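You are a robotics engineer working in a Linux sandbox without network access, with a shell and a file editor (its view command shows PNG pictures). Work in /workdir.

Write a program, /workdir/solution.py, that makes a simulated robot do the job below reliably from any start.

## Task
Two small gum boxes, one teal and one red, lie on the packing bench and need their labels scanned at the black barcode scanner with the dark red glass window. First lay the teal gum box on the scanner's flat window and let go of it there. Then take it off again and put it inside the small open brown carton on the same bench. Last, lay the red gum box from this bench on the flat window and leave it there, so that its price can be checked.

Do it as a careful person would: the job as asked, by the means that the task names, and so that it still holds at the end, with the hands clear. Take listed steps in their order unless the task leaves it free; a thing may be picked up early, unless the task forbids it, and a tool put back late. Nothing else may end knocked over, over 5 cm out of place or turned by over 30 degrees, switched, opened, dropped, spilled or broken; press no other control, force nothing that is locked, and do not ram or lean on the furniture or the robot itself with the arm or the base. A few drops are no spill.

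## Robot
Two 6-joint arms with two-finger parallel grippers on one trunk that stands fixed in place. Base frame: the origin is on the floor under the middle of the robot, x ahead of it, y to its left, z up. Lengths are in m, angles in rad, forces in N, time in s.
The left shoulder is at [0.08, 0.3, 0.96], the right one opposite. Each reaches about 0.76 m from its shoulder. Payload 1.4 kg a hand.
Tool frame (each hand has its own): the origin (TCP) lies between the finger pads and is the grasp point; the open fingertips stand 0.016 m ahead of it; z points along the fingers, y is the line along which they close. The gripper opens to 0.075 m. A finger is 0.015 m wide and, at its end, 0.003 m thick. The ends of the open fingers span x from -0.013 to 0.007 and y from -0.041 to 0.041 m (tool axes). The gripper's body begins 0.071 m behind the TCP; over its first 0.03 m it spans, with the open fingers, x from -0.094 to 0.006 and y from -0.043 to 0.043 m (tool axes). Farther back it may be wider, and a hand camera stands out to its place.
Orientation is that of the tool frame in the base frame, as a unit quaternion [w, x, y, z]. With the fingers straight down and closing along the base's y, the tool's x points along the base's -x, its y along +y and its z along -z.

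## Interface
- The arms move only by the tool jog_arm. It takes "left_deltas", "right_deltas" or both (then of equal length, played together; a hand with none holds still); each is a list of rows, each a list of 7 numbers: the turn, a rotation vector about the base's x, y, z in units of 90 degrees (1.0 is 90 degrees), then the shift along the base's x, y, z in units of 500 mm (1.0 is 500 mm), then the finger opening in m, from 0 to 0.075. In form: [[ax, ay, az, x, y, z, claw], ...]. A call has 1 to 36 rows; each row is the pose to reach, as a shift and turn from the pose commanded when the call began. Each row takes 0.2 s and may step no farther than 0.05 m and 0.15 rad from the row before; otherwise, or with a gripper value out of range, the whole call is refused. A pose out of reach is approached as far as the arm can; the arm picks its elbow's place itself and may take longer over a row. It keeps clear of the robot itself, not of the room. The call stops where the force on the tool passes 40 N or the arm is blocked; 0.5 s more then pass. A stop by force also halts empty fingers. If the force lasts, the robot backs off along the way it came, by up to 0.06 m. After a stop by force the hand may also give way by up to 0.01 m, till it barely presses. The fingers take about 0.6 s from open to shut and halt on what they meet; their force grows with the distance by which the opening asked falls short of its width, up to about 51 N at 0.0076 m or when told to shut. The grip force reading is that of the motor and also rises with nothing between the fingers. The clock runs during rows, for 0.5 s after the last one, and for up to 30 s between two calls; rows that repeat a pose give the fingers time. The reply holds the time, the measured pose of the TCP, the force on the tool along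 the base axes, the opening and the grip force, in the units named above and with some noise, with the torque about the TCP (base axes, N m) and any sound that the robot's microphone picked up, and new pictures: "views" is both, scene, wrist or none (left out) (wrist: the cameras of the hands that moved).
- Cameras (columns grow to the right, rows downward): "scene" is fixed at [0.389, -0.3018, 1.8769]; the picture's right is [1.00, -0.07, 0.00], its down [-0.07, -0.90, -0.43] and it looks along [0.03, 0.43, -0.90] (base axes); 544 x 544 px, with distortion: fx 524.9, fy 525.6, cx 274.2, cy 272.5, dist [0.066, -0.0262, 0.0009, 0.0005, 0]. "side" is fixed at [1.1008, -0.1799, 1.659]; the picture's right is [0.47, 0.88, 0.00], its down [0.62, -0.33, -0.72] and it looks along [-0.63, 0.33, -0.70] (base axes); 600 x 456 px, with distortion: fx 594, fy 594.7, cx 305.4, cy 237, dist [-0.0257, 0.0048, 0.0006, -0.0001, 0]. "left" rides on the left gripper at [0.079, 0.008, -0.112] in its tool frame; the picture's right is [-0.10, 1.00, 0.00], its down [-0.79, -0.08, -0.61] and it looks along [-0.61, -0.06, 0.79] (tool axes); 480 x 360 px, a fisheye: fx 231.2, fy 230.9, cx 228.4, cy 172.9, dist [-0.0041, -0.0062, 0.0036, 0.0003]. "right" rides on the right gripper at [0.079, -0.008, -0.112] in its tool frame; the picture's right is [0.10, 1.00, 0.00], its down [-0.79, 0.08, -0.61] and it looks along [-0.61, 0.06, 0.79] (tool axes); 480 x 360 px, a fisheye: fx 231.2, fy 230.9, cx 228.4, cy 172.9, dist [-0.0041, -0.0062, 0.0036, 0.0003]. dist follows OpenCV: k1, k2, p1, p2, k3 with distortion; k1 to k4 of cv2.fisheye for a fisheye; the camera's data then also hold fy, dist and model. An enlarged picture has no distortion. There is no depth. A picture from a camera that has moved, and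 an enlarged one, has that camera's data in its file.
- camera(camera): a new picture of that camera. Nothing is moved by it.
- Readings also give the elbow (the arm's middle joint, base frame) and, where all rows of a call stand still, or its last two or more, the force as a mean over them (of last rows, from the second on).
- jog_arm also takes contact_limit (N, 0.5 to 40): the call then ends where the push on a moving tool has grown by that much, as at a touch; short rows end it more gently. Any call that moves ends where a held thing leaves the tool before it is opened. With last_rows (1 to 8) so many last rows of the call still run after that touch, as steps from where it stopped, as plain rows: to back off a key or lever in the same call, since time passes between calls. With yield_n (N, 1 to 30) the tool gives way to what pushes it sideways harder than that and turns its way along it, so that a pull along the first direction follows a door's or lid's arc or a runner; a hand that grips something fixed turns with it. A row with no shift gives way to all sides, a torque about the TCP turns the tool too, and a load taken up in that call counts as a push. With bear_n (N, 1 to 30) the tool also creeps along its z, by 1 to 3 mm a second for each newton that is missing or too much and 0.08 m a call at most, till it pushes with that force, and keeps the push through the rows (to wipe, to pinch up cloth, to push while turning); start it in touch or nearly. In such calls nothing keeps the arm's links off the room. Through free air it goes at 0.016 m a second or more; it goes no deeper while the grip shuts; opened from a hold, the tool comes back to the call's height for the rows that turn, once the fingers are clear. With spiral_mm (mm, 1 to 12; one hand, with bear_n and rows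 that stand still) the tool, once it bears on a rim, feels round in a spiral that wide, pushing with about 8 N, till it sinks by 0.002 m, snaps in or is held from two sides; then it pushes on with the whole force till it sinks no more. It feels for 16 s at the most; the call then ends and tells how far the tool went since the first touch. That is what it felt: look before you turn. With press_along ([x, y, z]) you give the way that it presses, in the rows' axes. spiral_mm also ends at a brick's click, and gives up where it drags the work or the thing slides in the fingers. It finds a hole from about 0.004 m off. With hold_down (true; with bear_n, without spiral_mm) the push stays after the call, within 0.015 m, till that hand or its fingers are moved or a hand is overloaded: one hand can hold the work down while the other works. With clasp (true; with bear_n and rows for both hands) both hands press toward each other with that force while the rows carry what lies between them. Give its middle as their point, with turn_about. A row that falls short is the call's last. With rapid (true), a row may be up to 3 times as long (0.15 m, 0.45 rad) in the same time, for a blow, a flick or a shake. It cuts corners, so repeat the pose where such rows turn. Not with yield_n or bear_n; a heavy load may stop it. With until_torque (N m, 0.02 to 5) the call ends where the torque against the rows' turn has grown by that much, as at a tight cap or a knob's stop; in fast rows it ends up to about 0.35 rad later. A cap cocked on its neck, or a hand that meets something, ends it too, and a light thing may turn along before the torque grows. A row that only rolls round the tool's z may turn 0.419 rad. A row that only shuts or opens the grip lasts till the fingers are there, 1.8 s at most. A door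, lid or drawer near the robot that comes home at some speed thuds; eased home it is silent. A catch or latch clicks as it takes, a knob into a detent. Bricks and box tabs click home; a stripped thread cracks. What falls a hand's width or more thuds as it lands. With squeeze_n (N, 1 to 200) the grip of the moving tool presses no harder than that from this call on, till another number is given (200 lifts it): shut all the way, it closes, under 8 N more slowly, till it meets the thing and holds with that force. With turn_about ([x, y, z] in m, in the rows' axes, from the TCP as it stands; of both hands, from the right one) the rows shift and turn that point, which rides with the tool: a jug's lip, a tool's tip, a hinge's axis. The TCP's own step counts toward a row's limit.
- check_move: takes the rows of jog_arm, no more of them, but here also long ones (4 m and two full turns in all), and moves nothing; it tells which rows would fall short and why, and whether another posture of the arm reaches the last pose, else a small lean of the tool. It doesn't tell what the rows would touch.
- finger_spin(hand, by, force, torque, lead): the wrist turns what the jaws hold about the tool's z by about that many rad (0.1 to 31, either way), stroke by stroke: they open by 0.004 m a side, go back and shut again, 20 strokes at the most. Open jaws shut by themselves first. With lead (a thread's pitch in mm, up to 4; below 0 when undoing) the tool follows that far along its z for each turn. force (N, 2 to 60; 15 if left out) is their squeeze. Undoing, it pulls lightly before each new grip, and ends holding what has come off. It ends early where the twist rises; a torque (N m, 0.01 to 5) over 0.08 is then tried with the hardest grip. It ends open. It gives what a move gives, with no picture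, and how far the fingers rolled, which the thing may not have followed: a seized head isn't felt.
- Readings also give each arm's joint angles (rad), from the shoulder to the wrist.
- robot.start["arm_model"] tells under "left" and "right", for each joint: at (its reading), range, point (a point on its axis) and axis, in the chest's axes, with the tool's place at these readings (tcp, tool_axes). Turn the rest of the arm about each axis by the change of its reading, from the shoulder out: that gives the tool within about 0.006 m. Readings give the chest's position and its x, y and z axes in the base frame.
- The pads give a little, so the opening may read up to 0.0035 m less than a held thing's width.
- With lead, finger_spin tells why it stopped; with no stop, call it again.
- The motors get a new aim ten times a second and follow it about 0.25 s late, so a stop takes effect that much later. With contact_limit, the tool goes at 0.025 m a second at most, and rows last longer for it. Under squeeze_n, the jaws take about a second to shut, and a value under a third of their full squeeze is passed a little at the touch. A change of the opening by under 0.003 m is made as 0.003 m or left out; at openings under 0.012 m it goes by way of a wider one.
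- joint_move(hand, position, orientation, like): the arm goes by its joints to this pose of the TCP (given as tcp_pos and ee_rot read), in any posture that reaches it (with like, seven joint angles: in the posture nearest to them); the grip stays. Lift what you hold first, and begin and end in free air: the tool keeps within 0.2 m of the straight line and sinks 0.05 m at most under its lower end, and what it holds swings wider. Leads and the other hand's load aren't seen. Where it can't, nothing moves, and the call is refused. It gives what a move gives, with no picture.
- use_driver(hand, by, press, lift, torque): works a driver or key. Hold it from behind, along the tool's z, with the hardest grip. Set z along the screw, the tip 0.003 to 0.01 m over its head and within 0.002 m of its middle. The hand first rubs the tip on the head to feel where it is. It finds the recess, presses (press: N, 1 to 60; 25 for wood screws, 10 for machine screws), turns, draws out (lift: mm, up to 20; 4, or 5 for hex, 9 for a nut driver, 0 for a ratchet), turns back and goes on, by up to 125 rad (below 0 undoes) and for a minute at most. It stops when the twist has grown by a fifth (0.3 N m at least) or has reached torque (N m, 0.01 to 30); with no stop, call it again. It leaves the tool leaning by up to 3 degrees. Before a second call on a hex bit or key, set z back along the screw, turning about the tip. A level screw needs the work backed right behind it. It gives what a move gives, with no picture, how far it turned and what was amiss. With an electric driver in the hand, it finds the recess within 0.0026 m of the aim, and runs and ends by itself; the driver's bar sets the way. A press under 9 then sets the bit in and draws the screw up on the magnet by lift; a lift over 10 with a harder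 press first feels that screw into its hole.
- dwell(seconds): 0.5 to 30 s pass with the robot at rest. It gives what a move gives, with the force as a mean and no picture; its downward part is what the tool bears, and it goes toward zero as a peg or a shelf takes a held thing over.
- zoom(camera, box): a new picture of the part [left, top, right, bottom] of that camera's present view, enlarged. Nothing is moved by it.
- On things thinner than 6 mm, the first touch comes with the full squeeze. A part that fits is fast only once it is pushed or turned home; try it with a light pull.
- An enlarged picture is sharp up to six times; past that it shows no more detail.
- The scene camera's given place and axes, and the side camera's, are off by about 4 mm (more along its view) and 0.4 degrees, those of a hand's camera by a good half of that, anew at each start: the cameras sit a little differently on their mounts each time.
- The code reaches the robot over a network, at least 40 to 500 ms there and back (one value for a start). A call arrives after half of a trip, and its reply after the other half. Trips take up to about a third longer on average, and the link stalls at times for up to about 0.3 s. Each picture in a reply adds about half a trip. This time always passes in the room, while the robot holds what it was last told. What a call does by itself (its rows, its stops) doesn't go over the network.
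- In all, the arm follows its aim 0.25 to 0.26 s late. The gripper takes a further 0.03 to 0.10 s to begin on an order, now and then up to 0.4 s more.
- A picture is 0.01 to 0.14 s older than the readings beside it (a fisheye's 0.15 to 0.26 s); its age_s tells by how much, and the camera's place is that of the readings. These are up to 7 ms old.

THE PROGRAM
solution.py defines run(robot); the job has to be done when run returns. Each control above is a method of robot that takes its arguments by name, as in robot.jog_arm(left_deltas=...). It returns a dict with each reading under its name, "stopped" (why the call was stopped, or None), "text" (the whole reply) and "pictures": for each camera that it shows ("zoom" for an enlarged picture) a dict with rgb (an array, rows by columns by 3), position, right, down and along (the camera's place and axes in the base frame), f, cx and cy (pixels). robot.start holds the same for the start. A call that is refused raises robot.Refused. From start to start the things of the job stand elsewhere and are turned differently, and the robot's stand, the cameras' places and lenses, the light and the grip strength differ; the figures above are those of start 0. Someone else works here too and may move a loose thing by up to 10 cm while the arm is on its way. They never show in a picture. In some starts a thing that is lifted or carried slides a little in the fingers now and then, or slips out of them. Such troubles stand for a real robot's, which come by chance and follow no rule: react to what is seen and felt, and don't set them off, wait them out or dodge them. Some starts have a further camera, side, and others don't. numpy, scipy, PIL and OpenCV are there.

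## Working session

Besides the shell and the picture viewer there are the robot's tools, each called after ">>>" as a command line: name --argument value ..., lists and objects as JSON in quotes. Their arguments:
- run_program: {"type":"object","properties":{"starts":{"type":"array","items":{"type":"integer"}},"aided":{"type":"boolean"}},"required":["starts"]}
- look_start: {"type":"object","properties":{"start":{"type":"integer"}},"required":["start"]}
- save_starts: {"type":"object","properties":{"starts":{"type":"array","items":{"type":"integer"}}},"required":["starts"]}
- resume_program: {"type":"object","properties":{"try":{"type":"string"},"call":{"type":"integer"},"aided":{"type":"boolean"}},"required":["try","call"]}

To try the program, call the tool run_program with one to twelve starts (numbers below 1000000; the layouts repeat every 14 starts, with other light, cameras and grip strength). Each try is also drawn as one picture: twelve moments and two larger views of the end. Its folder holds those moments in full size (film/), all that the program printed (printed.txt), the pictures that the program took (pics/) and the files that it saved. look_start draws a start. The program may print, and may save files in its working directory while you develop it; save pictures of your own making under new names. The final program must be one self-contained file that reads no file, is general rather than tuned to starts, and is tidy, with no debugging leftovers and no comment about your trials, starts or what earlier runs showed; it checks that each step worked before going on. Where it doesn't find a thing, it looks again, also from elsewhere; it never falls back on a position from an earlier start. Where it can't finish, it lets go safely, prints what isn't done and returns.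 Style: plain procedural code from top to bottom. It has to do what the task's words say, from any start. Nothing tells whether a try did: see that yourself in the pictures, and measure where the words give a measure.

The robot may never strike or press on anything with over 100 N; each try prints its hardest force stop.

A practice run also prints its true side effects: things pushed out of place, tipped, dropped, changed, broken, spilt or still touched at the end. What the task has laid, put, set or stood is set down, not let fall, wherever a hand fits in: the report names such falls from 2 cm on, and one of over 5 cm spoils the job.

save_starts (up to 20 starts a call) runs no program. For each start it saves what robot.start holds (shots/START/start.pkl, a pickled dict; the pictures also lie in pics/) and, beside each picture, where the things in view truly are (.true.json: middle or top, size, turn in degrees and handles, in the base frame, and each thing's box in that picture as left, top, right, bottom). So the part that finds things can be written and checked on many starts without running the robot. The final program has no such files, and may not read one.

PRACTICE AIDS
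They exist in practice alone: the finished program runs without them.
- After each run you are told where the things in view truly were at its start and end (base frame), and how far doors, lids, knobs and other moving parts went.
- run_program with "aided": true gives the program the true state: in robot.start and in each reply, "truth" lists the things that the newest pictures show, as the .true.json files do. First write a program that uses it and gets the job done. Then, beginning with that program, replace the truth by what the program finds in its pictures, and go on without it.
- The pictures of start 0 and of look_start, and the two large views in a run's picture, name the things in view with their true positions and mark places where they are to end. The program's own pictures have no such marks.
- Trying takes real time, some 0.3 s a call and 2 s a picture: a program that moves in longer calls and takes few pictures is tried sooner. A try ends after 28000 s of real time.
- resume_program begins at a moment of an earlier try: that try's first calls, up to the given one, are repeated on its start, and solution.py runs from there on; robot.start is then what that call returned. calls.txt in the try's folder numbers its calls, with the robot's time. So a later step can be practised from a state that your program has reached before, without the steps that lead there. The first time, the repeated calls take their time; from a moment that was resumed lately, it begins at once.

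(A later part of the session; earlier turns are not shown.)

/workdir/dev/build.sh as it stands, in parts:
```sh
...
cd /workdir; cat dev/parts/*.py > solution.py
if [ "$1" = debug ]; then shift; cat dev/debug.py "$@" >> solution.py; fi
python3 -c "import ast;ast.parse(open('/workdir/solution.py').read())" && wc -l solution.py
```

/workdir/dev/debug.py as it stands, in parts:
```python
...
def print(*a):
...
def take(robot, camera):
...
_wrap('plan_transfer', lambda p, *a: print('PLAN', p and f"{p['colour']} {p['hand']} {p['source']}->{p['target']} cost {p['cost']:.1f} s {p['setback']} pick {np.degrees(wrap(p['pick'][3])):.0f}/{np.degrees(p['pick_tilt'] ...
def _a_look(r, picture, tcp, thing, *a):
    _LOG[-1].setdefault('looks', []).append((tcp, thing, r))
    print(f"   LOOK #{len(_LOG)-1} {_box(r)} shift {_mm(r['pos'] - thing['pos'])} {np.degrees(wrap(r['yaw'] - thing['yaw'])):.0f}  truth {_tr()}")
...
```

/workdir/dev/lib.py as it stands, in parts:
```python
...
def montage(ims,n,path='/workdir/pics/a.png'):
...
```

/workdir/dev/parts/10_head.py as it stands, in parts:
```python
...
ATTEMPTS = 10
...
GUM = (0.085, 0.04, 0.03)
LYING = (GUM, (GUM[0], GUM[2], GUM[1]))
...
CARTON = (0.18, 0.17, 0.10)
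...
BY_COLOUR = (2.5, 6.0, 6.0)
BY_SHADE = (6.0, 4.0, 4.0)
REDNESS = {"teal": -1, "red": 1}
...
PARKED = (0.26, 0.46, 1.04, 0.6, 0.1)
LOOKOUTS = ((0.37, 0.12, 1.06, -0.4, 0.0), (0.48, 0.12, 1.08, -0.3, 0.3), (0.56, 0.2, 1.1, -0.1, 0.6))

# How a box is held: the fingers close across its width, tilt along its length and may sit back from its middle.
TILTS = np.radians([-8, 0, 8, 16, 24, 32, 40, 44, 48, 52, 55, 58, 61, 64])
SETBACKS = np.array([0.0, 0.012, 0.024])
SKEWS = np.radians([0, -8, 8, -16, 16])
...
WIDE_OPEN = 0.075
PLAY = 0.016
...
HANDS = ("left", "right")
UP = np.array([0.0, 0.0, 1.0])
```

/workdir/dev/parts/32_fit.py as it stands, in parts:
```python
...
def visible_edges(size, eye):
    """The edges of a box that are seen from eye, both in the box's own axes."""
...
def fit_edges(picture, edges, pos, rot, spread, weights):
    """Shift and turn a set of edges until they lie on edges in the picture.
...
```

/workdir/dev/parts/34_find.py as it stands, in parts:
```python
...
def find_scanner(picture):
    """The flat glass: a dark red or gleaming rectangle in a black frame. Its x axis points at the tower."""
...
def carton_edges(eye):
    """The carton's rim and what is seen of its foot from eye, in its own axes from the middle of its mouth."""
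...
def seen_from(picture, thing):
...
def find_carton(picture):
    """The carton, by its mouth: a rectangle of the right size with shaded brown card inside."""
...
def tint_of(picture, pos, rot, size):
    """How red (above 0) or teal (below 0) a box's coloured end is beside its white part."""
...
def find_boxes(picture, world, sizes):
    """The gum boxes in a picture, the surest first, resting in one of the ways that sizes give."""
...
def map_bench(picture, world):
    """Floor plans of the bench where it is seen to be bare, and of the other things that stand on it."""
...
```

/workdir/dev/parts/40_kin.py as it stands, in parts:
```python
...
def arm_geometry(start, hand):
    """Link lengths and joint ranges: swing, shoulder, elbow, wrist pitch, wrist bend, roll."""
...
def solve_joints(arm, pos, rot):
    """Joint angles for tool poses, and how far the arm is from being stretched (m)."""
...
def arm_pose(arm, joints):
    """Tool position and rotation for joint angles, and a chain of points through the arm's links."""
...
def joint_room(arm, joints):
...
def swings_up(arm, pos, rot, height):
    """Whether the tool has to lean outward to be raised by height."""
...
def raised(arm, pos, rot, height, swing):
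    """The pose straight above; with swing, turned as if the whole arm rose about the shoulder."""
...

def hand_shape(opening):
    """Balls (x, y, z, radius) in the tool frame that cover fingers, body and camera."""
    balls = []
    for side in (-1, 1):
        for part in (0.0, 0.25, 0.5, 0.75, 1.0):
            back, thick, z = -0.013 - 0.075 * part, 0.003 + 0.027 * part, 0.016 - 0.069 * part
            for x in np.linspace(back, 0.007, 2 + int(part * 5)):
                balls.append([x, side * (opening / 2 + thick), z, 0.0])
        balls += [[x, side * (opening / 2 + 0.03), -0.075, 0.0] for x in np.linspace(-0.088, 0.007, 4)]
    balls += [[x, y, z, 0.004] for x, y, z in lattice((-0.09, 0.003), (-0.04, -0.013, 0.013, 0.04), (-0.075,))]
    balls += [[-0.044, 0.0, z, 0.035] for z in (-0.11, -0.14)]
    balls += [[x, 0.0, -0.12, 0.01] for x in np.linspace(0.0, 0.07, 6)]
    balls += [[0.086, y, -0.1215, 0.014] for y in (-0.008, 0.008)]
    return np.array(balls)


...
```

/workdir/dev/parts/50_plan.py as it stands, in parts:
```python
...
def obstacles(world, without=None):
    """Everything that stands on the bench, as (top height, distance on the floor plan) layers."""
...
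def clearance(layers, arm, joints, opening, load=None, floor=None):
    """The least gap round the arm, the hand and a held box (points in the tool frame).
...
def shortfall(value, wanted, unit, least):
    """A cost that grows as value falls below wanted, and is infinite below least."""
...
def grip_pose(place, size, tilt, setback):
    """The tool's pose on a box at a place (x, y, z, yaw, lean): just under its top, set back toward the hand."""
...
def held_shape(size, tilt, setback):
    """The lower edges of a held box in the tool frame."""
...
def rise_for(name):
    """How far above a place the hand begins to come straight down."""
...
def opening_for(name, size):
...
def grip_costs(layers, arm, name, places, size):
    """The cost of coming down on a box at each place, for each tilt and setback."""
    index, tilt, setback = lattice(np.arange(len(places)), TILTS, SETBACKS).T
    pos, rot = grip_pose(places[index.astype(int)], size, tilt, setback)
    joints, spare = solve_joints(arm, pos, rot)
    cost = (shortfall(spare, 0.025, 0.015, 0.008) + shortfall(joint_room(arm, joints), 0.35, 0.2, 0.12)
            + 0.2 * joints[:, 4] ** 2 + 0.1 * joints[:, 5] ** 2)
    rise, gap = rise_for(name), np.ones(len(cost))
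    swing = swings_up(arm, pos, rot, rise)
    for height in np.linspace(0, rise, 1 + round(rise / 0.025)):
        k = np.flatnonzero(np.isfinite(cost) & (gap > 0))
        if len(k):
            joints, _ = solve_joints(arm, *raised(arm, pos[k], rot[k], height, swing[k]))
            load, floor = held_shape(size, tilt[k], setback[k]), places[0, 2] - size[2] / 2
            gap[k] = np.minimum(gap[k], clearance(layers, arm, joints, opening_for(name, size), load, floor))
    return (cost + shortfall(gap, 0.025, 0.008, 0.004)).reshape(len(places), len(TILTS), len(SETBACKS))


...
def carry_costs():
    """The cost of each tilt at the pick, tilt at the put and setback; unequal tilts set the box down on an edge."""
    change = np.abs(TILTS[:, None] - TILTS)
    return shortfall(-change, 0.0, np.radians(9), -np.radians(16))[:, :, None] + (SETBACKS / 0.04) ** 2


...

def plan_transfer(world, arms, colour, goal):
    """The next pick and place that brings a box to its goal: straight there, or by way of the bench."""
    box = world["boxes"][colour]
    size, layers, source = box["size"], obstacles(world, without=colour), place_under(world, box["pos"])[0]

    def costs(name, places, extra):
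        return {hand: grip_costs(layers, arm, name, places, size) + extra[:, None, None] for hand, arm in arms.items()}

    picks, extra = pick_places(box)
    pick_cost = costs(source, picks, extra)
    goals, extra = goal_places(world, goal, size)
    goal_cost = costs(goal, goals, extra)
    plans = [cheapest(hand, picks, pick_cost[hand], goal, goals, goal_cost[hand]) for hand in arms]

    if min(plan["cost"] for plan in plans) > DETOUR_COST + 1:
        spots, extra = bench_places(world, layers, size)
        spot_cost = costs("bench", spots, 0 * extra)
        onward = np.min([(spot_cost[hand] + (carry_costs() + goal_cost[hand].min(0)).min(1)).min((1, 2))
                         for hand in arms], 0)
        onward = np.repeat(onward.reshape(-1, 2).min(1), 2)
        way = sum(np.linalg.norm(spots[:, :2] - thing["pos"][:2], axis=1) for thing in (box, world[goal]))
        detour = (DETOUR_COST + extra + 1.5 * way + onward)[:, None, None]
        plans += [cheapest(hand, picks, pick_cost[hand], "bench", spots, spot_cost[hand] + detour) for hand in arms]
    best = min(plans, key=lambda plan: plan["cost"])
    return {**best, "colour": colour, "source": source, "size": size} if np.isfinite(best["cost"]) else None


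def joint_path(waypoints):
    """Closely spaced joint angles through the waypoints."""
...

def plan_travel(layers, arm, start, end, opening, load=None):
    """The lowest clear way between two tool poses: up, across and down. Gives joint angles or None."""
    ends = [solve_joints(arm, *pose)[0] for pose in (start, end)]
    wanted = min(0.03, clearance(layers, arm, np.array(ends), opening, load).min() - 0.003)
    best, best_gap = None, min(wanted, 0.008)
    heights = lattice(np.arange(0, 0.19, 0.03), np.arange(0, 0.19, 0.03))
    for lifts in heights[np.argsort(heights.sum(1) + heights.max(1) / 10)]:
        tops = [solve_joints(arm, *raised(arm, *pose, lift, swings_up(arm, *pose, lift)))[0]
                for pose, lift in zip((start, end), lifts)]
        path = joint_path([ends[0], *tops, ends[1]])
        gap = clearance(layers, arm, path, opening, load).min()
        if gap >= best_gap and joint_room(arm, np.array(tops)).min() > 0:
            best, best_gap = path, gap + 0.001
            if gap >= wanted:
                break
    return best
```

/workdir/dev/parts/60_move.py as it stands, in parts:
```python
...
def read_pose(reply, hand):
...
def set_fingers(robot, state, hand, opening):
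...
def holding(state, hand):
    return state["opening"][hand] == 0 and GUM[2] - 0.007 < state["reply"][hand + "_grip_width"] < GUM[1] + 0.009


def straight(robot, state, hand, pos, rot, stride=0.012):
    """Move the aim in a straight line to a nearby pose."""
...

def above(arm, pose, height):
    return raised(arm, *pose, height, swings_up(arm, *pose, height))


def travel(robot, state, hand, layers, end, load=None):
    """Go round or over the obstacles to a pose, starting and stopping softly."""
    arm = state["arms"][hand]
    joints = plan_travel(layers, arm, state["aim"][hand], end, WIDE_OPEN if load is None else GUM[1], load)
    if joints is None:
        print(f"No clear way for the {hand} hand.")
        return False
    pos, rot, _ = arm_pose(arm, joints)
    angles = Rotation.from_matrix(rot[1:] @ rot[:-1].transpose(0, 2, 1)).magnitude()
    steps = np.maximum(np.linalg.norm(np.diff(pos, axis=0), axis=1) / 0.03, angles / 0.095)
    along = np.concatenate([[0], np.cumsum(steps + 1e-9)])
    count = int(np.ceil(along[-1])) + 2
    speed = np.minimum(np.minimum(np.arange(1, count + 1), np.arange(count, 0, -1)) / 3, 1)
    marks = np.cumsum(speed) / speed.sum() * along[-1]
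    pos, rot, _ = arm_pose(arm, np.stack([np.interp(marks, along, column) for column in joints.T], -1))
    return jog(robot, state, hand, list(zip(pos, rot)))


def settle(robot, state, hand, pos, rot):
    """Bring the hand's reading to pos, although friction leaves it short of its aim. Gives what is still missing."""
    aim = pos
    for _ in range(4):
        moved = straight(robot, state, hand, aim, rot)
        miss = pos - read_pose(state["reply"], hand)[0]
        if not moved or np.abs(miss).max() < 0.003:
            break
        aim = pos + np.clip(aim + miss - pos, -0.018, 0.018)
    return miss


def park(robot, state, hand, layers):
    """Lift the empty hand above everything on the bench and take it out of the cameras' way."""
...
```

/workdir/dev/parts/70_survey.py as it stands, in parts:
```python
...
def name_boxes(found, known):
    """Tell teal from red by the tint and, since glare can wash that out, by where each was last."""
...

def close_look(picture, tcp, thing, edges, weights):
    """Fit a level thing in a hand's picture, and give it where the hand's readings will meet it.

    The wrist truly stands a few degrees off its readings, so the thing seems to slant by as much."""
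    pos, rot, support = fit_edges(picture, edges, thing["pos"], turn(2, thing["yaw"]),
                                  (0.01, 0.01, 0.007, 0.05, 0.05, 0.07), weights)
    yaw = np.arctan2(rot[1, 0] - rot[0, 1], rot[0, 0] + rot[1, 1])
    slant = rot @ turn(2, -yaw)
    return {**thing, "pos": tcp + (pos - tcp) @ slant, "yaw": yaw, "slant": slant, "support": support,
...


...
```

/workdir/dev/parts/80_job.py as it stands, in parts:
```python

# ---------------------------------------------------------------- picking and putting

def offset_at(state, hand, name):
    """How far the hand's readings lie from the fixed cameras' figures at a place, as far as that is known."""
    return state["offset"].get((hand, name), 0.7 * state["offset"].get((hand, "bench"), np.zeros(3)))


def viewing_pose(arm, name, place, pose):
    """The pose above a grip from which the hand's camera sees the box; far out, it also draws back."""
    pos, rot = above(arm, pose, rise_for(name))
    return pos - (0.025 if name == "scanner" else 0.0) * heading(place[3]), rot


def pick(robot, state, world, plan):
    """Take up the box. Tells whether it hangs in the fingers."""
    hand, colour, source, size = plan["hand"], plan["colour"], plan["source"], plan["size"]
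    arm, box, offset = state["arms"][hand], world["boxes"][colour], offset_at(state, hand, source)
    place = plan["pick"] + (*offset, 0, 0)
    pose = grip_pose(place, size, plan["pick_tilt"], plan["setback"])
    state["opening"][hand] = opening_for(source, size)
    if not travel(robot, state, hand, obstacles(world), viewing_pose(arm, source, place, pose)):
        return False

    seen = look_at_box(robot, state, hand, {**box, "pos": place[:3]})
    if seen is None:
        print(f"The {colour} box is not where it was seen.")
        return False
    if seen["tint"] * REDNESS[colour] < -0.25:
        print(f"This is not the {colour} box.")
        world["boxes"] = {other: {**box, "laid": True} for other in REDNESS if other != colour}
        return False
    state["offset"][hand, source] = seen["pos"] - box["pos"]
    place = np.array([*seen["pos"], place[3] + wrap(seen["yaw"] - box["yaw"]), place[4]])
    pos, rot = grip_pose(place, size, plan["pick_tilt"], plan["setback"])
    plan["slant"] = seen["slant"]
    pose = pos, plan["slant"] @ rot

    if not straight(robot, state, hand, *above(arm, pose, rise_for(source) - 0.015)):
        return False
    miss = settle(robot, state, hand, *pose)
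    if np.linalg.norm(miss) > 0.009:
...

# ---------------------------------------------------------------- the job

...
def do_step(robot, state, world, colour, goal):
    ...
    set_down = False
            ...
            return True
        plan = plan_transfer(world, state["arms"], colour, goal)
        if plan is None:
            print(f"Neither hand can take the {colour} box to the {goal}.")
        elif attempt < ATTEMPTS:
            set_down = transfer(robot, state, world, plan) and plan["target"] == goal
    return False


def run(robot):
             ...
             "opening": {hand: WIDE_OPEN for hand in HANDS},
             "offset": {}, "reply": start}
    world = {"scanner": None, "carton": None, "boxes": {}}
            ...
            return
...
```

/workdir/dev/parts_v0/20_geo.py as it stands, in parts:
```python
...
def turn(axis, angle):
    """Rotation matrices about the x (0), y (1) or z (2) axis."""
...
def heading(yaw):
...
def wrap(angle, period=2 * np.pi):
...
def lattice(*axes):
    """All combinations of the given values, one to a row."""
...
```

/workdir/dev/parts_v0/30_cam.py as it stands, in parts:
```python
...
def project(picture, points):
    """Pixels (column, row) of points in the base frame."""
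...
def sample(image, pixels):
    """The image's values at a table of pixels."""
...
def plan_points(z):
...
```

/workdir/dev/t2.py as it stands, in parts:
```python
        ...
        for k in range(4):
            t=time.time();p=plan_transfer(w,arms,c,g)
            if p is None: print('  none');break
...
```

View /workdir/pics/a.png

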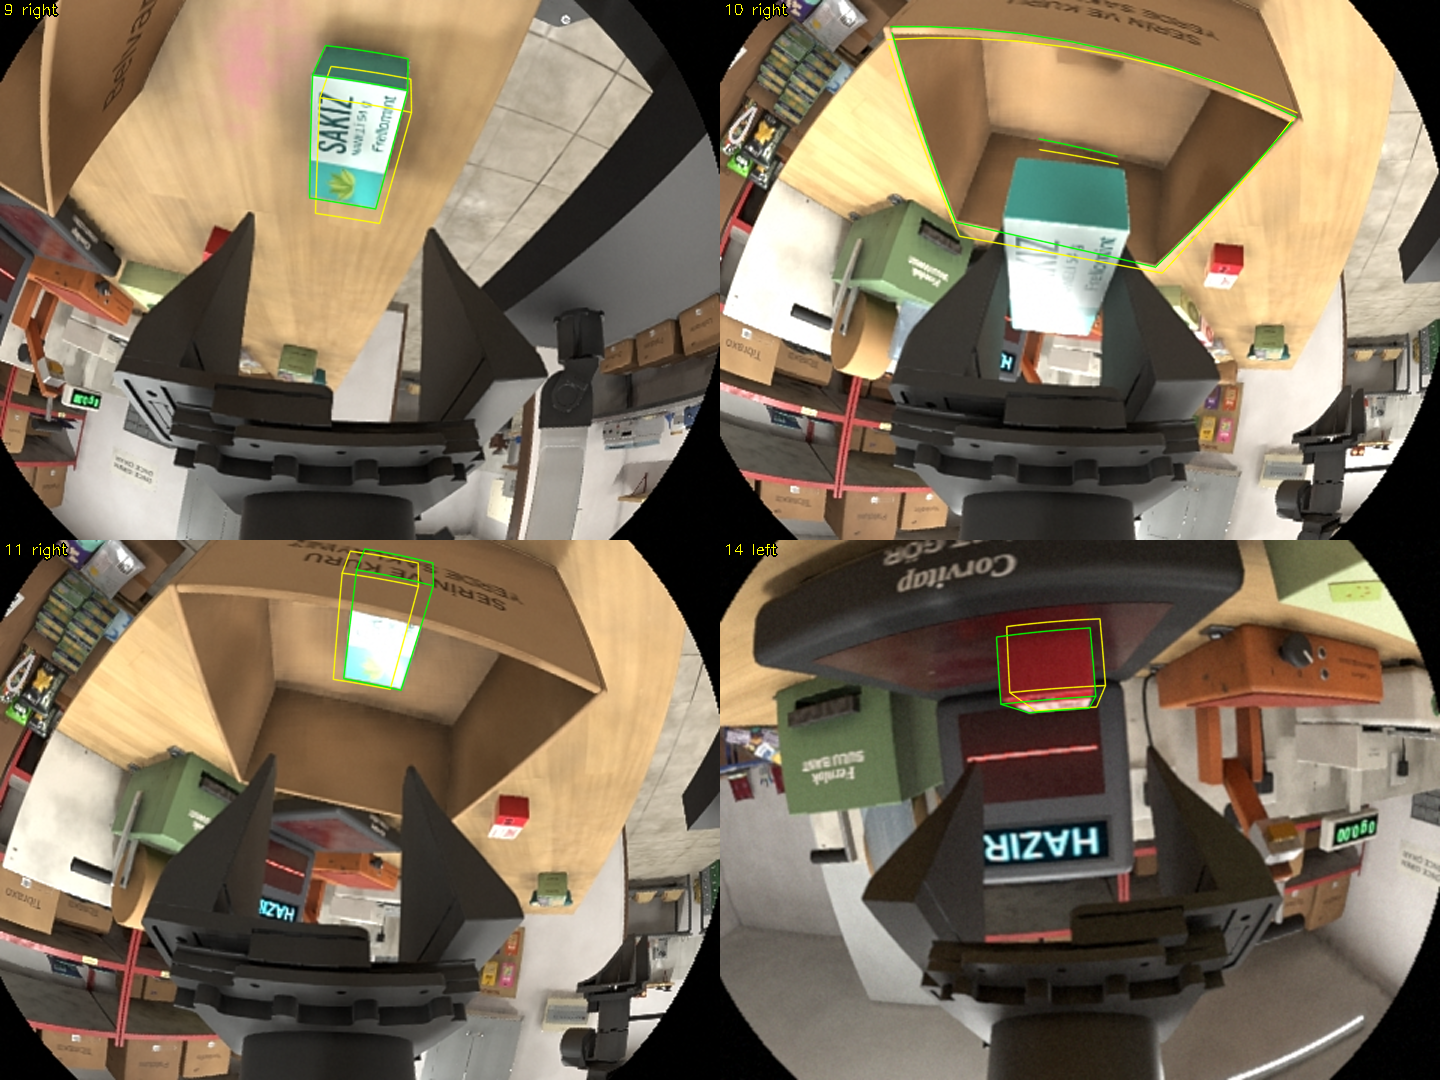

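```bash
cd /workdir; python3 - <<'E'
import re
def sub(path,pairs):
    s=open(path).read()
    for a,b in pairs:
        assert s.count(a)==1,(path,a,s.count(a))
        s=s.replace(a,b)
    open(path,'w').write(s)
sub('dev/parts/10_head.py',[("58, 61, 64])","58, 61, 64, 67, 70])"),("SETBACKS = np.array([0.0, 0.012, 0.024])","SETBACKS = np.array([0.0, 0.012, 0.024, 0.031])"),
("LOOKOUTS = ((0.37, 0.12, 1.06, -0.4, 0.0), (0.48, 0.12, 1.08, -0.3, 0.3), (0.56, 0.2, 1.1, -0.1, 0.6))","LOOKOUTS = ((0.33, 0.16, 1.04, -0.5, 0.2), (0.46, 0.15, 1.04, -0.4, 0.4), (0.56, 0.22, 1.06, -0.1, 0.7))")])
sub('dev/parts/50_plan.py',[
("shortfall(spare, 0.025, 0.015, 0.008)","shortfall(spare, 0.025, 0.011, 0.001)"),
("shortfall(-change, 0.0, np.radians(9), -np.radians(16))[:, :, None] + (SETBACKS / 0.04) ** 2","shortfall(-change, 0.0, np.radians(9), -np.radians(23))[:, :, None] + (SETBACKS / 0.027) ** 6"),
('''def plan_transfer(world, arms, colour, goal):''','''def offset_at(state, hand, name):
    """How far a hand's readings lie from the fixed cameras' figures at a place, as far as that is known."""
    return state["offset"].get((hand, name), 0.6 * state["offset"].get((hand, "bench"), np.zeros(3)))


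def arm_as_seen(state, hand, name):
    """The arm in the fixed cameras' figures."""
    arm = state["arms"][hand]
    return {**arm, "base": arm["base"] - offset_at(state, hand, name)}


def plan_transfer(state, world, colour, goal):'''),
('''        return {hand: grip_costs(layers, arm, name, places, size) + extra[:, None, None] for hand, arm in arms.items()}
''','''        return {hand: grip_costs(layers, arm_as_seen(state, hand, name), name, places, size) + extra[:, None, None]
                for hand in HANDS}
'''),
("goals, goal_cost[hand]) for hand in arms]","goals, goal_cost[hand]) for hand in HANDS]"),
("                         for hand in arms], 0)","                         for hand in HANDS], 0)"),
("spot_cost[hand] + detour) for hand in arms]","spot_cost[hand] + detour) for hand in HANDS]"),
])
s=open('dev/parts/50_plan.py').read()
s=s[:s.index("def plan_travel(")]+'''def plan_travel(layers, arm, start, end, opening, load):
    """The lowest way between two tool poses (up, across, down) that keeps well clear, as joint angles or None."""
    ends = np.array([solve_joints(arm, *pose)[0] for pose in (start, end)])
    end_gaps = clearance(layers, arm, ends, opening, load)
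    best, least_lack = None, np.inf
    heights = lattice(np.arange(0, 0.19, 0.03), np.arange(0, 0.19, 0.03))
    for lifts in heights[np.argsort(heights.sum(1) + heights.max(1) / 10)]:
        tops = np.array([solve_joints(arm, *above(arm, pose, lift))[0] for pose, lift in zip((start, end), lifts)])
        path = joint_path([ends[0], *tops, ends[1]])
        gap = clearance(layers, arm, path, opening, load)
        from_ends = np.linalg.norm(arm_pose(arm, path)[0][:, None] - [start[0], end[0]], axis=-1)
        lack = (np.minimum((end_gaps + 0.3 * from_ends).min(1), 0.04) - gap).max()
        possible = (joint_room(arm, tops) >= np.minimum(joint_room(arm, ends), 0)).all()
        if possible and gap.min() > min(end_gaps.min() - 0.003, 0.008) and lack < least_lack - 0.002:
            best, least_lack = path, lack
            if lack < 0.003:
                break
    return best
'''
open('dev/parts/50_plan.py','w').write(s)
sub('dev/parts/40_kin.py',[('''def hand_shape(''','''def above(arm, pose, height):
    return raised(arm, *pose, height, swings_up(arm, *pose, height))


def hand_shape(''')])
sub('dev/parts/60_move.py',[('''def above(arm, pose, height):
    return raised(arm, *pose, height, swings_up(arm, *pose, height))


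''',''),
('''    return state["opening"][hand] == 0 and GUM[2] - 0.007 < state["reply"][hand + "_grip_width"] < GUM[1] + 0.009
''','''    reply = state["reply"]
    return state["opening"][hand] == 0 and reply[hand + "_grip_width"] > 0.008 and reply[hand + "_finger_force"] > 4
'''),
('''    arm = state["arms"][hand]
    joints = plan_travel(layers, arm, state["aim"][hand], end, WIDE_OPEN if load is None else GUM[1], load)
''','''    arm, offset = state["arms"][hand], offset_at(state, hand, "bench")
    ends = [(pos - offset, rot) for pos, rot in (state["aim"][hand], end)]
    joints = plan_travel(layers, arm_as_seen(state, hand, "bench"), *ends, WIDE_OPEN if load is None else GUM[1], load)
'''),
("if not moved or np.abs(miss).max() < 0.003:","if not moved or not 0.003 < np.abs(miss).max() < 0.02:"),
])
s=open('dev/parts/70_survey.py').read()
s=s[:s.index("def close_look(")]+'''def close_look(robot, state, hand, thing):
    """Fit a box or the carton in the hand's picture, and give it where the hand's readings will meet it.

    The wrist truly stands a few degrees off its readings, so a level thing seems to slant by as much."""
    picture, tcp = take(robot, hand), read_pose(state["reply"], hand)[0]
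    eye, size = seen_from(picture, thing), thing["size"]
    edges, weights = (carton_edges(eye), BY_SHADE) if size == CARTON else (visible_edges(size, eye), BY_COLOUR)
    pos, rot, support = fit_edges(picture, edges, thing["pos"], turn(2, thing["yaw"]),
                                  (0.012, 0.012, 0.007, 0.05, 0.05, 0.07), weights)
    yaw = np.arctan2(rot[1, 0] - rot[0, 1], rot[0, 0] + rot[1, 1])
    slant = rot @ turn(2, -yaw)
    pos, tint = tcp + (pos - tcp) @ slant, tint_of(picture, pos, rot, size)
    return {"pos": pos, "yaw": thing["yaw"] + wrap(yaw - thing["yaw"]), "size": size, "slant": slant,
            "support": support, "tint": tint, "shift": np.linalg.norm(pos - thing["pos"])}
'''
open('dev/parts/70_survey.py','w').write(s)
s=open('dev/parts/80_job.py').read()
s='''

# ---------------------------------------------------------------- picking and putting

def viewing_pose(arm, name, place, pose):
    """The pose above a grip from which the hand's camera sees the box; at the scanner it also draws back."""
    pos, rot = above(arm, pose, rise_for(name))
    return pos - (0.025 if name == "scanner" else 0.0) * heading(place[3]), rot


def take_aim(robot, state, world, plan):
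    """Bring the open hand over the box and line it up by its camera. Gives the grip's pose, or None."""
    hand, colour, source, size = plan["hand"], plan["colour"], plan["source"], plan["size"]
    arm, box = state["arms"][hand], world["boxes"][colour]
    place = plan["pick"] + (*offset_at(state, hand, source), 0, 0)
    pose = grip_pose(place, size, plan["pick_tilt"], plan["setback"])
    state["opening"][hand] = opening_for(source, size)
    if not travel(robot, state, hand, obstacles(world), viewing_pose(arm, source, place, pose)):
        return None

    # A poor or distant fit means that the box has been moved, unless the fixed cameras still see it here.
    confirmed = np.linalg.norm(box["pos"] - state["doubted"]) < 0.01
    least_support, most_shift = (0.5, 0.05) if confirmed else (0.72, 0.02)
    seen = {**box, "pos": place[:3]}
    for _ in range(2):
        seen = close_look(robot, state, hand, seen)
        if seen["support"] < least_support or seen["shift"] > most_shift:
            print(f"The {colour} box is not where it was seen.")
            state["doubted"] = box["pos"]
            return None
        if seen["support"] > 0.72 and seen["tint"] * REDNESS[colour] < -0.25:
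            print(f"This is not the {colour} box.")
            world["boxes"] = {other: {**box, "certain": True} for other in REDNESS if other != colour}
            return None
        place = np.array([*seen["pos"], plan["pick"][3] + seen["yaw"] - box["yaw"], plan["pick"][4]])
        pos, rot = grip_pose(place, size, plan["pick_tilt"], plan["setback"])
        pose = pos, seen["slant"] @ rot
        if not straight(robot, state, hand, *viewing_pose(arm, source, place, pose)):
            return None
    state["offset"][hand, source] = seen["pos"] - box["pos"]
    state["slant"][hand] = rot.T @ pose[1]
    return pose


def pick(robot, state, world, plan):
    """Take up the box. Tells whether it hangs in the fingers."""
    hand, colour, source = plan["hand"], plan["colour"], plan["source"]
    pose = take_aim(robot, state, world, plan)
    if pose is None:
        return False
    over = above(state["arms"][hand], pose, rise_for(source))
    if not straight(robot, state, hand, *over) or np.linalg.norm(settle(robot, state, hand, *pose)) > 0.009:
        print(f"The fingers don't get round the {colour} box.")
        return False
    set_fingers(robot, state, hand, 0.0)
    if not (holding(state, hand) and GUM[2] - 0.006 < state["reply"][hand + "_grip_width"] < GUM[1] + 0.008):
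        print(f"The fingers missed the {colour} box.")
        set_fingers(robot, state, hand, opening_for(source, plan["size"]))
        return False
    return straight(robot, state, hand, *over) and holding(state, hand)


def lower(robot, state, hand, steps):
    """Lower a held box by feel until it is borne, then take the pressure off it. Tells whether it is borne."""
    heights = [read_pose(state["reply"], hand)[0][2]]
    while holding(state, hand) and len(heights) <= steps:
        aim, rot = state["aim"][hand]
        aim = aim - 0.004 * UP
        if not straight(robot, state, hand, aim, rot):
            break
        heights.append(read_pose(state["reply"], hand)[0][2])
        lag = heights[-1] - aim[2]
        if len(heights) > 3 and heights[-4] - heights[-1] < 0.003 and lag > 0.012:
            return straight(robot, state, hand, aim + (lag - 0.004) * UP, rot) and holding(state, hand)
    return False


def put(robot, state, world, plan, name, place, tilt):
    """Carry the held box to a place, set it down and let go. Tells whether it was set down there."""
    hand, colour, size = plan["hand"], plan["colour"], plan["size"]
    arm, offset, rise = state["arms"][hand], offset_at(state, hand, name), rise_for(name)
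    pos, rot = grip_pose(place, size, tilt, plan["setback"])
    rot = rot @ state["slant"][hand]
    load = held_shape(size, plan["pick_tilt"], plan["setback"])
    if not travel(robot, state, hand, obstacles(world, without=colour), above(arm, (pos + offset, rot), rise), load):
        return False

    if name == "carton":
        seen = close_look(robot, state, hand, {**world["carton"], "pos": world["carton"]["pos"] + offset})
        if seen["support"] < 0.55 or seen["shift"] > 0.04:
            print("The carton is not where it was seen.")
            return False
        offset = state["offset"][hand, name] = seen["pos"] - world["carton"]["pos"]
        straight(robot, state, hand, *above(arm, (pos + offset, rot), rise))
    pose = pos + offset, rot
    if holding(state, hand):
        settle(robot, state, hand, pose[0] + 0.02 * UP, rot)
    if not lower(robot, state, hand, 18) or read_pose(state["reply"], hand)[0][2] > pose[0][2] + 0.035:
        print(f"The {colour} box did not come to rest where it should.")
        straight(robot, state, hand, *above(arm, pose, rise))
        return False

    set_fingers(robot, state, hand, opening_for(name, size))
    straight(robot, state, hand, *above(arm, pose, rise))
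    straight(robot, state, hand, *viewing_pose(arm, name, place, pose))
    seen = close_look(robot, state, hand, {"pos": place[:3] + offset, "yaw": place[3], "size": size})
    certain = seen["support"] > (0.4 if name == "carton" else 0.72)
    world["boxes"][colour] = {**seen, "pos": np.append((seen["pos"] - offset)[:2], place[2]), "certain": certain}
    return True


def let_go_safely(robot, state, hand):
    """Set down whatever the hand still holds, straight below it."""
    if holding(state, hand):
        lower(robot, state, hand, 50)
        set_fingers(robot, state, hand, GUM[1] + PLAY)


def transfer(robot, state, world, plan):
    """One pick and place, ending with the hand empty and parked. Tells whether the box was set down as planned."""
    hand = plan["hand"]
    done = (pick(robot, state, world, plan)
            and put(robot, state, world, plan, plan["target"], plan["put"], plan["put_tilt"]))
    if holding(state, hand):
        put(robot, state, world, plan, plan["source"], plan["pick"] * (1, 1, 1, 1, 0), plan["pick_tilt"])
    let_go_safely(robot, state, hand)
    park(robot, state, hand, obstacles(world))
    return done


'''+s[s.index("# ---------------------------------------------------------------- the job"):]
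s=s.replace('plan_transfer(world, state["arms"], colour, goal)','plan_transfer(state, world, colour, goal)').replace('''"offset": {}, "reply": start}''','''"offset": {}, "slant": {}, "doubted": np.zeros(3), "reply": start}''')
s=s.replace('''            print(f"Neither hand can take the {colour} box to the {goal}.")
        elif attempt < ATTEMPTS:
''','''            print(f"Neither hand can take the {colour} box to the {goal}.")
            if attempt: return False
        elif attempt < ATTEMPTS:
''')
open('dev/parts/80_job.py','w').write(s)
s=open('dev/parts/70_survey.py').read().replace('"laid"','"certain"');open('dev/parts/70_survey.py','w').write(s)
s=open('dev/debug.py').read().replace("'laid'","'certain'")
s=s.replace('''def _a_look(r, picture, tcp, thing, *a):
''','''def _a_look(r, robot, state, hand, thing):
    tcp = read_pose(state['reply'], hand)[0]
''')
open('dev/debug.py','w').write(s)
s=open('dev/t2.py').read().replace("plan_transfer(w,arms,c,g)","plan_transfer({'arms':arms,'offset':{}},w,c,g)");open('dev/t2.py','w').write(s)
E
(python3 dev/t2.py 0 7 > /tmp/a.txt &  python3 dev/t2.py 7 14 > /tmp/b.txt; wait); grep -v "^left\|^right" /tmp/a.txt; cat /tmp/b.txt
```

```text
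0
  teal left  scanner cost 2.1 s 0.024 pick -61/48 skew 0 lean 0 put [0.765 0.31  0.915] 0/58  1.8s
  teal left  bench   cost 6.8 s 0.024 pick 0/58 skew 0 lean 0 put [0.4   0.14  0.875] 45/48  5.2s
  teal right carton  cost 0.9 s 0.012 pick 45/24 skew 0 lean 0 put [ 0.515 -0.033  0.878] -16/24  2.1s
  red  left  scanner cost 2.2 s 0.024 pick -53/48 skew 0 lean 0 put [0.765 0.31  0.915] 0/58  1.5s
1
  teal left  scanner cost 2.3 s 0.024 pick -88/48 skew 0 lean 0 put [0.765 0.31  0.915] 0/58  1.6s
  teal left  bench   cost 6.6 s 0.024 pick 0/58 skew 0 lean 0 put [0.4   0.12  0.875] 15/48  7.9s
  teal right carton  cost 0.9 s 0.012 pick 15/24 skew 0 lean 0 put [ 0.465 -0.092  0.878] 90/24  3.0s
  red  left  scanner cost 3.3 s 0.024 pick 4/48 skew -8 lean 0 put [0.765 0.31  0.915] 0/58  1.6s
2
  teal left  scanner cost 3.9 s 0.024 pick 56/48 skew 0 lean 0 put [0.766 0.205 0.915] 0/61  6.7s
  teal left  bench   cost 6.5 s 0.024 pick 0/61 skew 0 lean 0 put [0.44  0.04  0.875] 0/48  6.9s
  teal right carton  cost 0.3 s 0.012 pick 0/16 skew 0 lean 0 put [ 0.547 -0.137  0.878] 13/16  1.7s
  red  left  scanner cost 4.2 s 0.012 pick -80/52 skew 0 lean 0 put [0.765 0.21  0.915] 0/64  8.7s
3
  teal left  scanner cost 2.9 s 0.024 pick -115/48 skew 0 lean 0 put [0.765 0.31  0.915] 0/58  1.6s
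  teal left  bench   cost 6.1 s 0.024 pick 0/58 skew 0 lean 0 put [0.4   0.08  0.875] 15/48  5.1s
  teal right carton  cost 0.4 s 0.012 pick 15/16 skew 0 lean 0 put [ 0.532 -0.075  0.878] 23/16  1.9s
  red  left  scanner cost 2.2 s 0.024 pick -62/48 skew 0 lean 0 put [0.765 0.31  0.915] 0/58  1.5s
4
  teal left  scanner cost 8.2 s 0.024 pick -126/48 skew 8 lean 0 put [0.766 0.1   0.915] -10/64  7.7s
  teal left  bench   cost 9.2 s 0.024 pick -10/64 skew 0 lean 0 put [ 0.42  -0.02   0.875] -15/48  9.3s
  teal right carton  cost 0.1 s 0.012 pick -15/8 skew 0 lean 0 put [ 0.434 -0.268  0.878] 6/8  2.6s
  red  left  scanner cost 8.7 s 0.024 pick -95/52 skew 8 lean 0 put [0.766 0.1   0.915] -10/64  9.4s
5
  teal left  scanner cost 3.4 s 0.024 pick -108/48 skew 0 lean 0 put [0.766 0.205 0.915] 0/61  1.3s
  teal left  bench   cost 6.5 s 0.024 pick 0/61 skew 0 lean 0 put [0.4   0.02  0.875] 15/48  8.3s
  teal right carton  cost 0.1 s 0.012 pick 15/8 skew 0 lean 0 put [ 0.41  -0.172  0.878] 18/8  3.1s
  red  left  scanner cost 2.7 s 0.024 pick -37/48 skew 0 lean 0 put [0.766 0.205 0.915] 0/61  1.3s
6
  teal left  scanner cost 2.3 s 0.024 pick -74/48 skew 0 lean 0 put [0.765 0.31  0.915] 0/58  1.6s
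  teal left  bench   cost 6.3 s 0.024 pick 0/58 skew 0 lean 0 put [0.36  0.1   0.875] -90/48  4.7s
  teal right carton  cost 0.2 s 0.012 pick 90/16 skew 0 lean 0 put [ 0.506 -0.053  0.878] 51/16  2.3s
  red  left  scanner cost 2.4 s 0.024 pick 70/48 skew 0 lean 0 put [0.765 0.31  0.915] 0/58  1.6s
7
  teal left  scanner cost 2.8 s 0.024 pick -3/48 skew 0 lean 0 put [0.766 0.2   0.915] -5/61  1.3s
  teal left  bench   cost 6.7 s 0.024 pick -5/61 skew 0 lean 0 put [0.42  0.06  0.875] 0/48  7.7s
  teal right carton  cost 0.5 s 0.012 pick 0/16 skew 0 lean 0 put [ 0.541 -0.137  0.878] -12/16  1.9s
  red  left  scanner cost 2.8 s 0.024 pick -35/48 skew 0 lean 0 put [0.766 0.205 0.915] 0/61  1.3s
8
  teal left  scanner cost 2.5 s 0.012 pick -18/48 skew 0 lean 0 put [0.765 0.31  0.915] 0/61  1.6s
  teal left  bench   cost 6.6 s 0.024 pick 0/58 skew 0 lean 0 put [0.58  0.12  0.875] -15/48  5.6s
  teal left  carton  cost 1.4 s 0.024 pick -15/24 skew 0 lean 0 put [ 0.477 -0.064  0.878] -21/24  2.9s
  red  left  scanner cost 2.4 s 0.024 pick -75/48 skew 0 lean 0 put [0.765 0.31  0.915] 0/58  1.7s
9
  teal left  scanner cost 4.8 s 0.012 pick -31/52 skew -8 lean 0 put [0.765 0.21  0.915] 0/64  7.3s
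  teal left  bench   cost 6.7 s 0.024 pick 0/61 skew 0 lean 0 put [0.38  0.02  0.875] -60/48  9.0s
  teal right carton  cost 0.3 s 0.012 pick 120/0 skew 0 lean 0 put [ 0.368 -0.156  0.878] -2/0  3.6s
  red  left  scanner cost 2.8 s 0.024 pick -11/48 skew 0 lean 0 put [0.766 0.205 0.915] 0/61  1.3s
10
  teal left  scanner cost 2.9 s 0.024 pick -68/48 skew 0 lean 0 put [0.766 0.205 0.915] 0/61  1.4s
  teal left  bench   cost 6.6 s 0.024 pick 0/61 skew 0 lean 0 put [0.4   0.06  0.875] 15/48  7.0s
  teal right carton  cost 0.2 s 0.012 pick 15/16 skew 0 lean 0 put [ 0.495 -0.125  0.878] -16/16  2.6s
  red  left  scanner cost 2.8 s 0.024 pick 6/48 skew 0 lean 0 put [0.766 0.205 0.915] 0/61  1.3s
11
  teal left  scanner cost 2.8 s 0.024 pick -57/48 skew 0 lean 0 put [0.766 0.205 0.915] 0/61  1.4s
  teal left  bench   cost 6.6 s 0.024 pick 0/61 skew 0 lean 0 put [0.4   0.04  0.875] 0/48  8.4s
  teal right carton  cost 0.3 s 0.012 pick 0/8 skew 0 lean 0 put [ 0.451 -0.174  0.878] 70/8  2.8s
  red  left  scanner cost 6.2 s 0.024 pick -106/48 skew 8 lean 8 put [0.766 0.205 0.915] 0/61  8.8s
12
  teal left  scanner cost 5.4 s 0.0 pick -35/52 skew -8 lean 0 put [0.765 0.265 0.915] 0/64  4.9s
  teal left  bench   cost 7.3 s 0.024 pick 0/58 skew 0 lean 0 put [0.38  0.06  0.875] -90/48  5.7s
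  teal right carton  cost 0.5 s 0.012 pick 90/16 skew 0 lean 0 put [ 0.51  -0.093  0.878] 0/16  2.7s
  red  left  scanner cost 2.3 s 0.024 pick 15/48 skew 0 lean 0 put [0.766 0.255 0.915] 0/58  1.7s
13
  teal left  bench   cost 6.0 s 0.0 pick -7/24 skew 0 lean 0 put [0.54  0.06  0.875] -15/24  5.4s
  teal left  scanner cost 2.8 s 0.024 pick -15/48 skew 0 lean 0 put [0.766 0.205 0.915] 0/61  1.3s
  teal left  bench   cost 6.7 s 0.024 pick 0/61 skew 0 lean 0 put [0.4   0.04  0.875] 0/48  6.9s
  teal right carton  cost 0.4 s 0.012 pick 0/16 skew 0 lean 0 put [ 0.43  -0.149  0.878] 18/16  3.1s
  red  left  scanner cost 3.1 s 0.024 pick 44/48 skew 0 lean 0 put [0.766 0.205 0.915] 0/61  1.3s
left (0.26, 0.46, 1.04, 0.6, 0.1) [0.667 0.041 1.291 1.71  0.007 0.067] 0.1038069527491276 0.05974093715205031
left (0.33, 0.16, 1.04, -0.5, 0.2) [-0.479  0.134  1.186  1.622  0.004  0.02 ] 0.0880814733200121 0.14807000911422508
left (0.46, 0.15, 1.04, -0.4, 0.4) [-0.356  0.452  0.791  1.498  0.017  0.04 ] 0.039871063913443805 0.2716551933836271
left (0.56, 0.22, 1.06, -0.1, 0.7) [-0.169  0.499  0.747  1.197 -0.044 -0.053] 0.03558570656579568 0.5734297643678643
right (0.26, 0.46, 1.04, 0.6, 0.1) [-0.667  0.041  1.29   1.711 -0.007 -0.067] 0.10358551854056275 0.05921010418235273
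right (0.33, 0.16, 1.04, -0.5, 0.2) [ 0.479  0.134  1.185  1.622 -0.004 -0.021] 0.08800522522669185 0.1475948736185888
right (0.46, 0.15, 1.04, -0.4, 0.4) [ 0.356  0.452  0.791  1.499 -0.017 -0.04 ] 0.039813054258312386 0.27117144627519796
right (0.56, 0.22, 1.06, -0.1, 0.7) [0.168 0.499 0.746 1.197 0.044 0.052] 0.035521131045721965 0.5729754519571326
```

```bash
cd /workdir; cat > dev/t12.py <<'E'
exec(open('/workdir/dev/lib.py').read())
L=pickle.load(open('runs/009_start4/log.pkl','rb'));d,w0=load(4);p=L[6]['pic']
w={'scanner':find_scanner(p),'carton':find_carton(p)};w['boxes']=name_boxes(find_boxes(p,w,LYING),{});w['bench'],w['clutter']=map_bench(p,w)
arm=arm_geometry(d,'left');layers=obstacles(w,'teal')
im=sample(p['rgb'],project(p,plan_points(0.86))).copy();im[w['clutter']]=im[w['clutter']]*0.4+np.array([150,0,150])
montage([cv2.resize(im[110:290,140:340][::-1,::-1],None,fx=4,fy=4)],1)
for yaw in (-20,-15,-10,-5,0,5):
  print('yaw',yaw)
  for x in (.755,.765,.775,.785,.795):
    row=[]
    for y in (.06,.075,.09,.105,.12):
        pl=np.array([[x,y,.915,np.radians(yaw),0]]);c=grip_costs(layers,arm,'scanner',pl,GUM)[0]+(SETBACKS/0.027)**6
        t,s=np.unravel_index(c.argmin(),c.shape);pos,rot=grip_pose(pl,GUM,TILTS[t],SETBACKS[s]);q,sp=solve_joints(arm,pos,rot)
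        g=clearance(layers,arm,q,.075,held_shape(GUM,TILTS[t],SETBACKS[s]),.9)[0]
        row.append(f"{c.min():5.1f} {np.degrees(TILTS[t]):3.0f} s{SETBACKS[s]*1000:2.0f} sp{sp[0]*1000:3.0f} g{g*1000:3.0f}")
    print(x,' | '.join(row))
E
python3 dev/t12.py
```

```text
yaw -20
0.755   2.2  67 s24 sp 20 g 15 |   1.4  64 s24 sp 15 g 23 |   0.9  64 s24 sp 19 g 23 |   1.9  67 s12 sp 21 g 14 |   4.8  70 s 0 sp 21 g  8
0.765   3.7  67 s24 sp 10 g 15 |   2.8  67 s24 sp 15 g 15 |   2.3  67 s24 sp 19 g 15 |   2.5  67 s24 sp 23 g 14 |   5.7  70 s12 sp 23 g  6
0.775   6.2  67 s31 sp  8 g 15 |   5.1  67 s31 sp 12 g 15 |   3.9  67 s24 sp 10 g 15 |   3.5  67 s24 sp 13 g 14 |   6.8  70 s12 sp 13 g  6
0.785   9.6  70 s31 sp  7 g  8 |   7.8  67 s31 sp  3 g 15 |   6.5  67 s31 sp  7 g 15 |   5.9  67 s31 sp 11 g 14 |   9.4  70 s12 sp  4 g  6
0.795   inf  -8 s 0 sp-336 g -4 |  11.3  70 s31 sp  2 g  8 |   9.9  70 s31 sp  6 g  8 |   8.9  70 s31 sp 10 g  8 |   inf  -8 s 0 sp-320 g -4
yaw -15
0.755   2.2  67 s24 sp 19 g 15 |   1.4  64 s24 sp 15 g 23 |   0.8  64 s24 sp 19 g 23 |   1.6  67 s12 sp 21 g 15 |   3.1  67 s 0 sp 13 g 14
0.765   3.8  67 s24 sp 10 g 15 |   2.8  67 s24 sp 15 g 15 |   2.2  67 s24 sp 19 g 15 |   2.2  64 s24 sp 14 g 18 |   2.7  67 s12 sp 15 g 14
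0.775   6.3  67 s31 sp  8 g 15 |   5.1  67 s31 sp 12 g 15 |   3.8  67 s24 sp 10 g 15 |   3.2  67 s24 sp 14 g 14 |   2.9  67 s24 sp 18 g 14
0.785   9.7  70 s31 sp  7 g  8 |   7.8  67 s31 sp  3 g 15 |   6.3  67 s31 sp  7 g 15 |   5.4  67 s31 sp 11 g 15 |   5.0  67 s31 sp 15 g 14
0.795   inf  -8 s 0 sp-336 g -4 |  11.2  70 s31 sp  2 g  8 |   9.8  70 s31 sp  7 g  8 |   8.2  67 s31 sp  2 g 15 |   7.8  70 s24 sp  7 g  8
yaw -10
0.755   2.5  67 s24 sp 17 g 15 |   1.8  64 s24 sp 13 g 23 |   1.0  64 s24 sp 18 g 23 |   1.3  64 s24 sp 22 g 18 |   3.2  67 s 0 sp 13 g 14
0.765   4.4  67 s24 sp  8 g 15 |   3.2  67 s24 sp 13 g 15 |   2.4  67 s24 sp 18 g 15 |   2.0  67 s24 sp 22 g 15 |   2.8  67 s12 sp 15 g 14
0.775   6.9  67 s31 sp  5 g 15 |   5.5  67 s31 sp 11 g 15 |   4.2  67 s24 sp  9 g 15 |   3.1  67 s24 sp 13 g 15 |   4.4  67 s24 sp 17 g 10
0.785  10.4  70 s31 sp  5 g  8 |   8.4  67 s31 sp  1 g 15 |   6.7  67 s31 sp  6 g 15 |   5.5  67 s31 sp 10 g 15 |   4.9  67 s24 sp  8 g 14
0.795   inf  -8 s 0 sp-335 g -4 |   inf  -8 s 0 sp-331 g -3 |  10.2  70 s31 sp  5 g  8 |   8.5  67 s31 sp  1 g 15 |   7.9  70 s24 sp  7 g  8
yaw -5
0.755   3.2  67 s24 sp 13 g 15 |   2.3  67 s24 sp 19 g 15 |   1.4  64 s24 sp 15 g 23 |   0.9  64 s24 sp 20 g 22 |   3.4  64 s24 sp 24 g 11
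0.765   5.5  67 s31 sp 10 g 15 |   3.9  67 s24 sp 10 g 15 |   2.8  67 s24 sp 15 g 15 |   2.2  67 s24 sp 20 g 15 |   3.7  67 s12 sp 13 g 12
0.775   8.4  67 s31 sp  1 g 15 |   6.5  67 s31 sp  7 g 15 |   5.1  67 s24 sp  6 g 15 |   3.7  67 s24 sp 10 g 15 |   4.8  67 s24 sp 15 g 10
0.785   inf  -8 s 0 sp-325 g -2 |   9.8  70 s31 sp  6 g  8 |   7.8  67 s31 sp  3 g 15 |   6.2  67 s31 sp  8 g 15 |   5.4  67 s24 sp  5 g 14
0.795   inf  -8 s 0 sp-334 g -4 |   inf  -8 s 0 sp-330 g -3 |  11.3  70 s31 sp  2 g  8 |   9.7  70 s31 sp  7 g  8 |   8.1  67 s31 sp  3 g 14
yaw 0
0.755   4.6  67 s24 sp  7 g 15 |   3.1  67 s24 sp 13 g 15 |   2.3  67 s24 sp 19 g 15 |   1.4  64 s24 sp 15 g 23 |   2.5  64 s24 sp 20 g 14
0.765   7.2  67 s31 sp  5 g 15 |   5.5  67 s31 sp 11 g 15 |   3.8  67 s24 sp 10 g 15 |   2.8  67 s24 sp 15 g 15 |   2.9  67 s24 sp 20 g 13
0.775  10.6  70 s31 sp  4 g  8 |   8.3  67 s31 sp  2 g 15 |   6.4  67 s31 sp  7 g 15 |   4.9  67 s24 sp  6 g 15 |   4.4  67 s24 sp 11 g 13
0.785   inf  -8 s 0 sp-323 g -2 |  11.7  70 s31 sp  1 g  8 |   9.8  70 s31 sp  7 g  8 |   7.7  67 s31 sp  3 g 15 |   6.5  67 s24 sp  2 g 15
0.795   inf  -8 s 0 sp-333 g -3 |   inf  -8 s 0 sp-329 g -3 |   inf  -8 s 0 sp-325 g -4 |  11.2  70 s31 sp  2 g  8 |   9.6  70 s31 sp  7 g  8
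yaw 5
0.755   6.8  67 s31 sp  6 g 15 |   4.8  67 s24 sp  7 g 15 |   3.3  67 s24 sp 13 g 15 |   2.4  67 s24 sp 18 g 15 |   1.6  64 s24 sp 15 g 22
0.765  10.1  70 s31 sp  5 g  8 |   7.6  67 s31 sp  4 g 15 |   5.8  67 s31 sp 10 g 15 |   4.1  67 s24 sp  9 g 15 |   2.9  67 s24 sp 15 g 15
0.775   inf  -8 s 0 sp-312 g -0 |  11.0  70 s31 sp  3 g  8 |   9.1  70 s31 sp  9 g  8 |   6.7  67 s31 sp  6 g 15 |   5.2  67 s24 sp  5 g 15
0.785   inf  -8 s 0 sp-321 g -2 |   inf  -8 s 0 sp-317 g -1 |   inf  -8 s 0 sp-314 g -1 |  10.1  70 s31 sp  5 g  8 |   8.1  67 s31 sp  2 g 15
0.795   inf  -8 s 0 sp-331 g -3 |   inf  -8 s 0 sp-327 g -2 |   inf  -8 s 0 sp-323 g -4 |   inf  -8 s 0 sp-320 g -1 |  11.6  70 s31 sp  1 g  8
```

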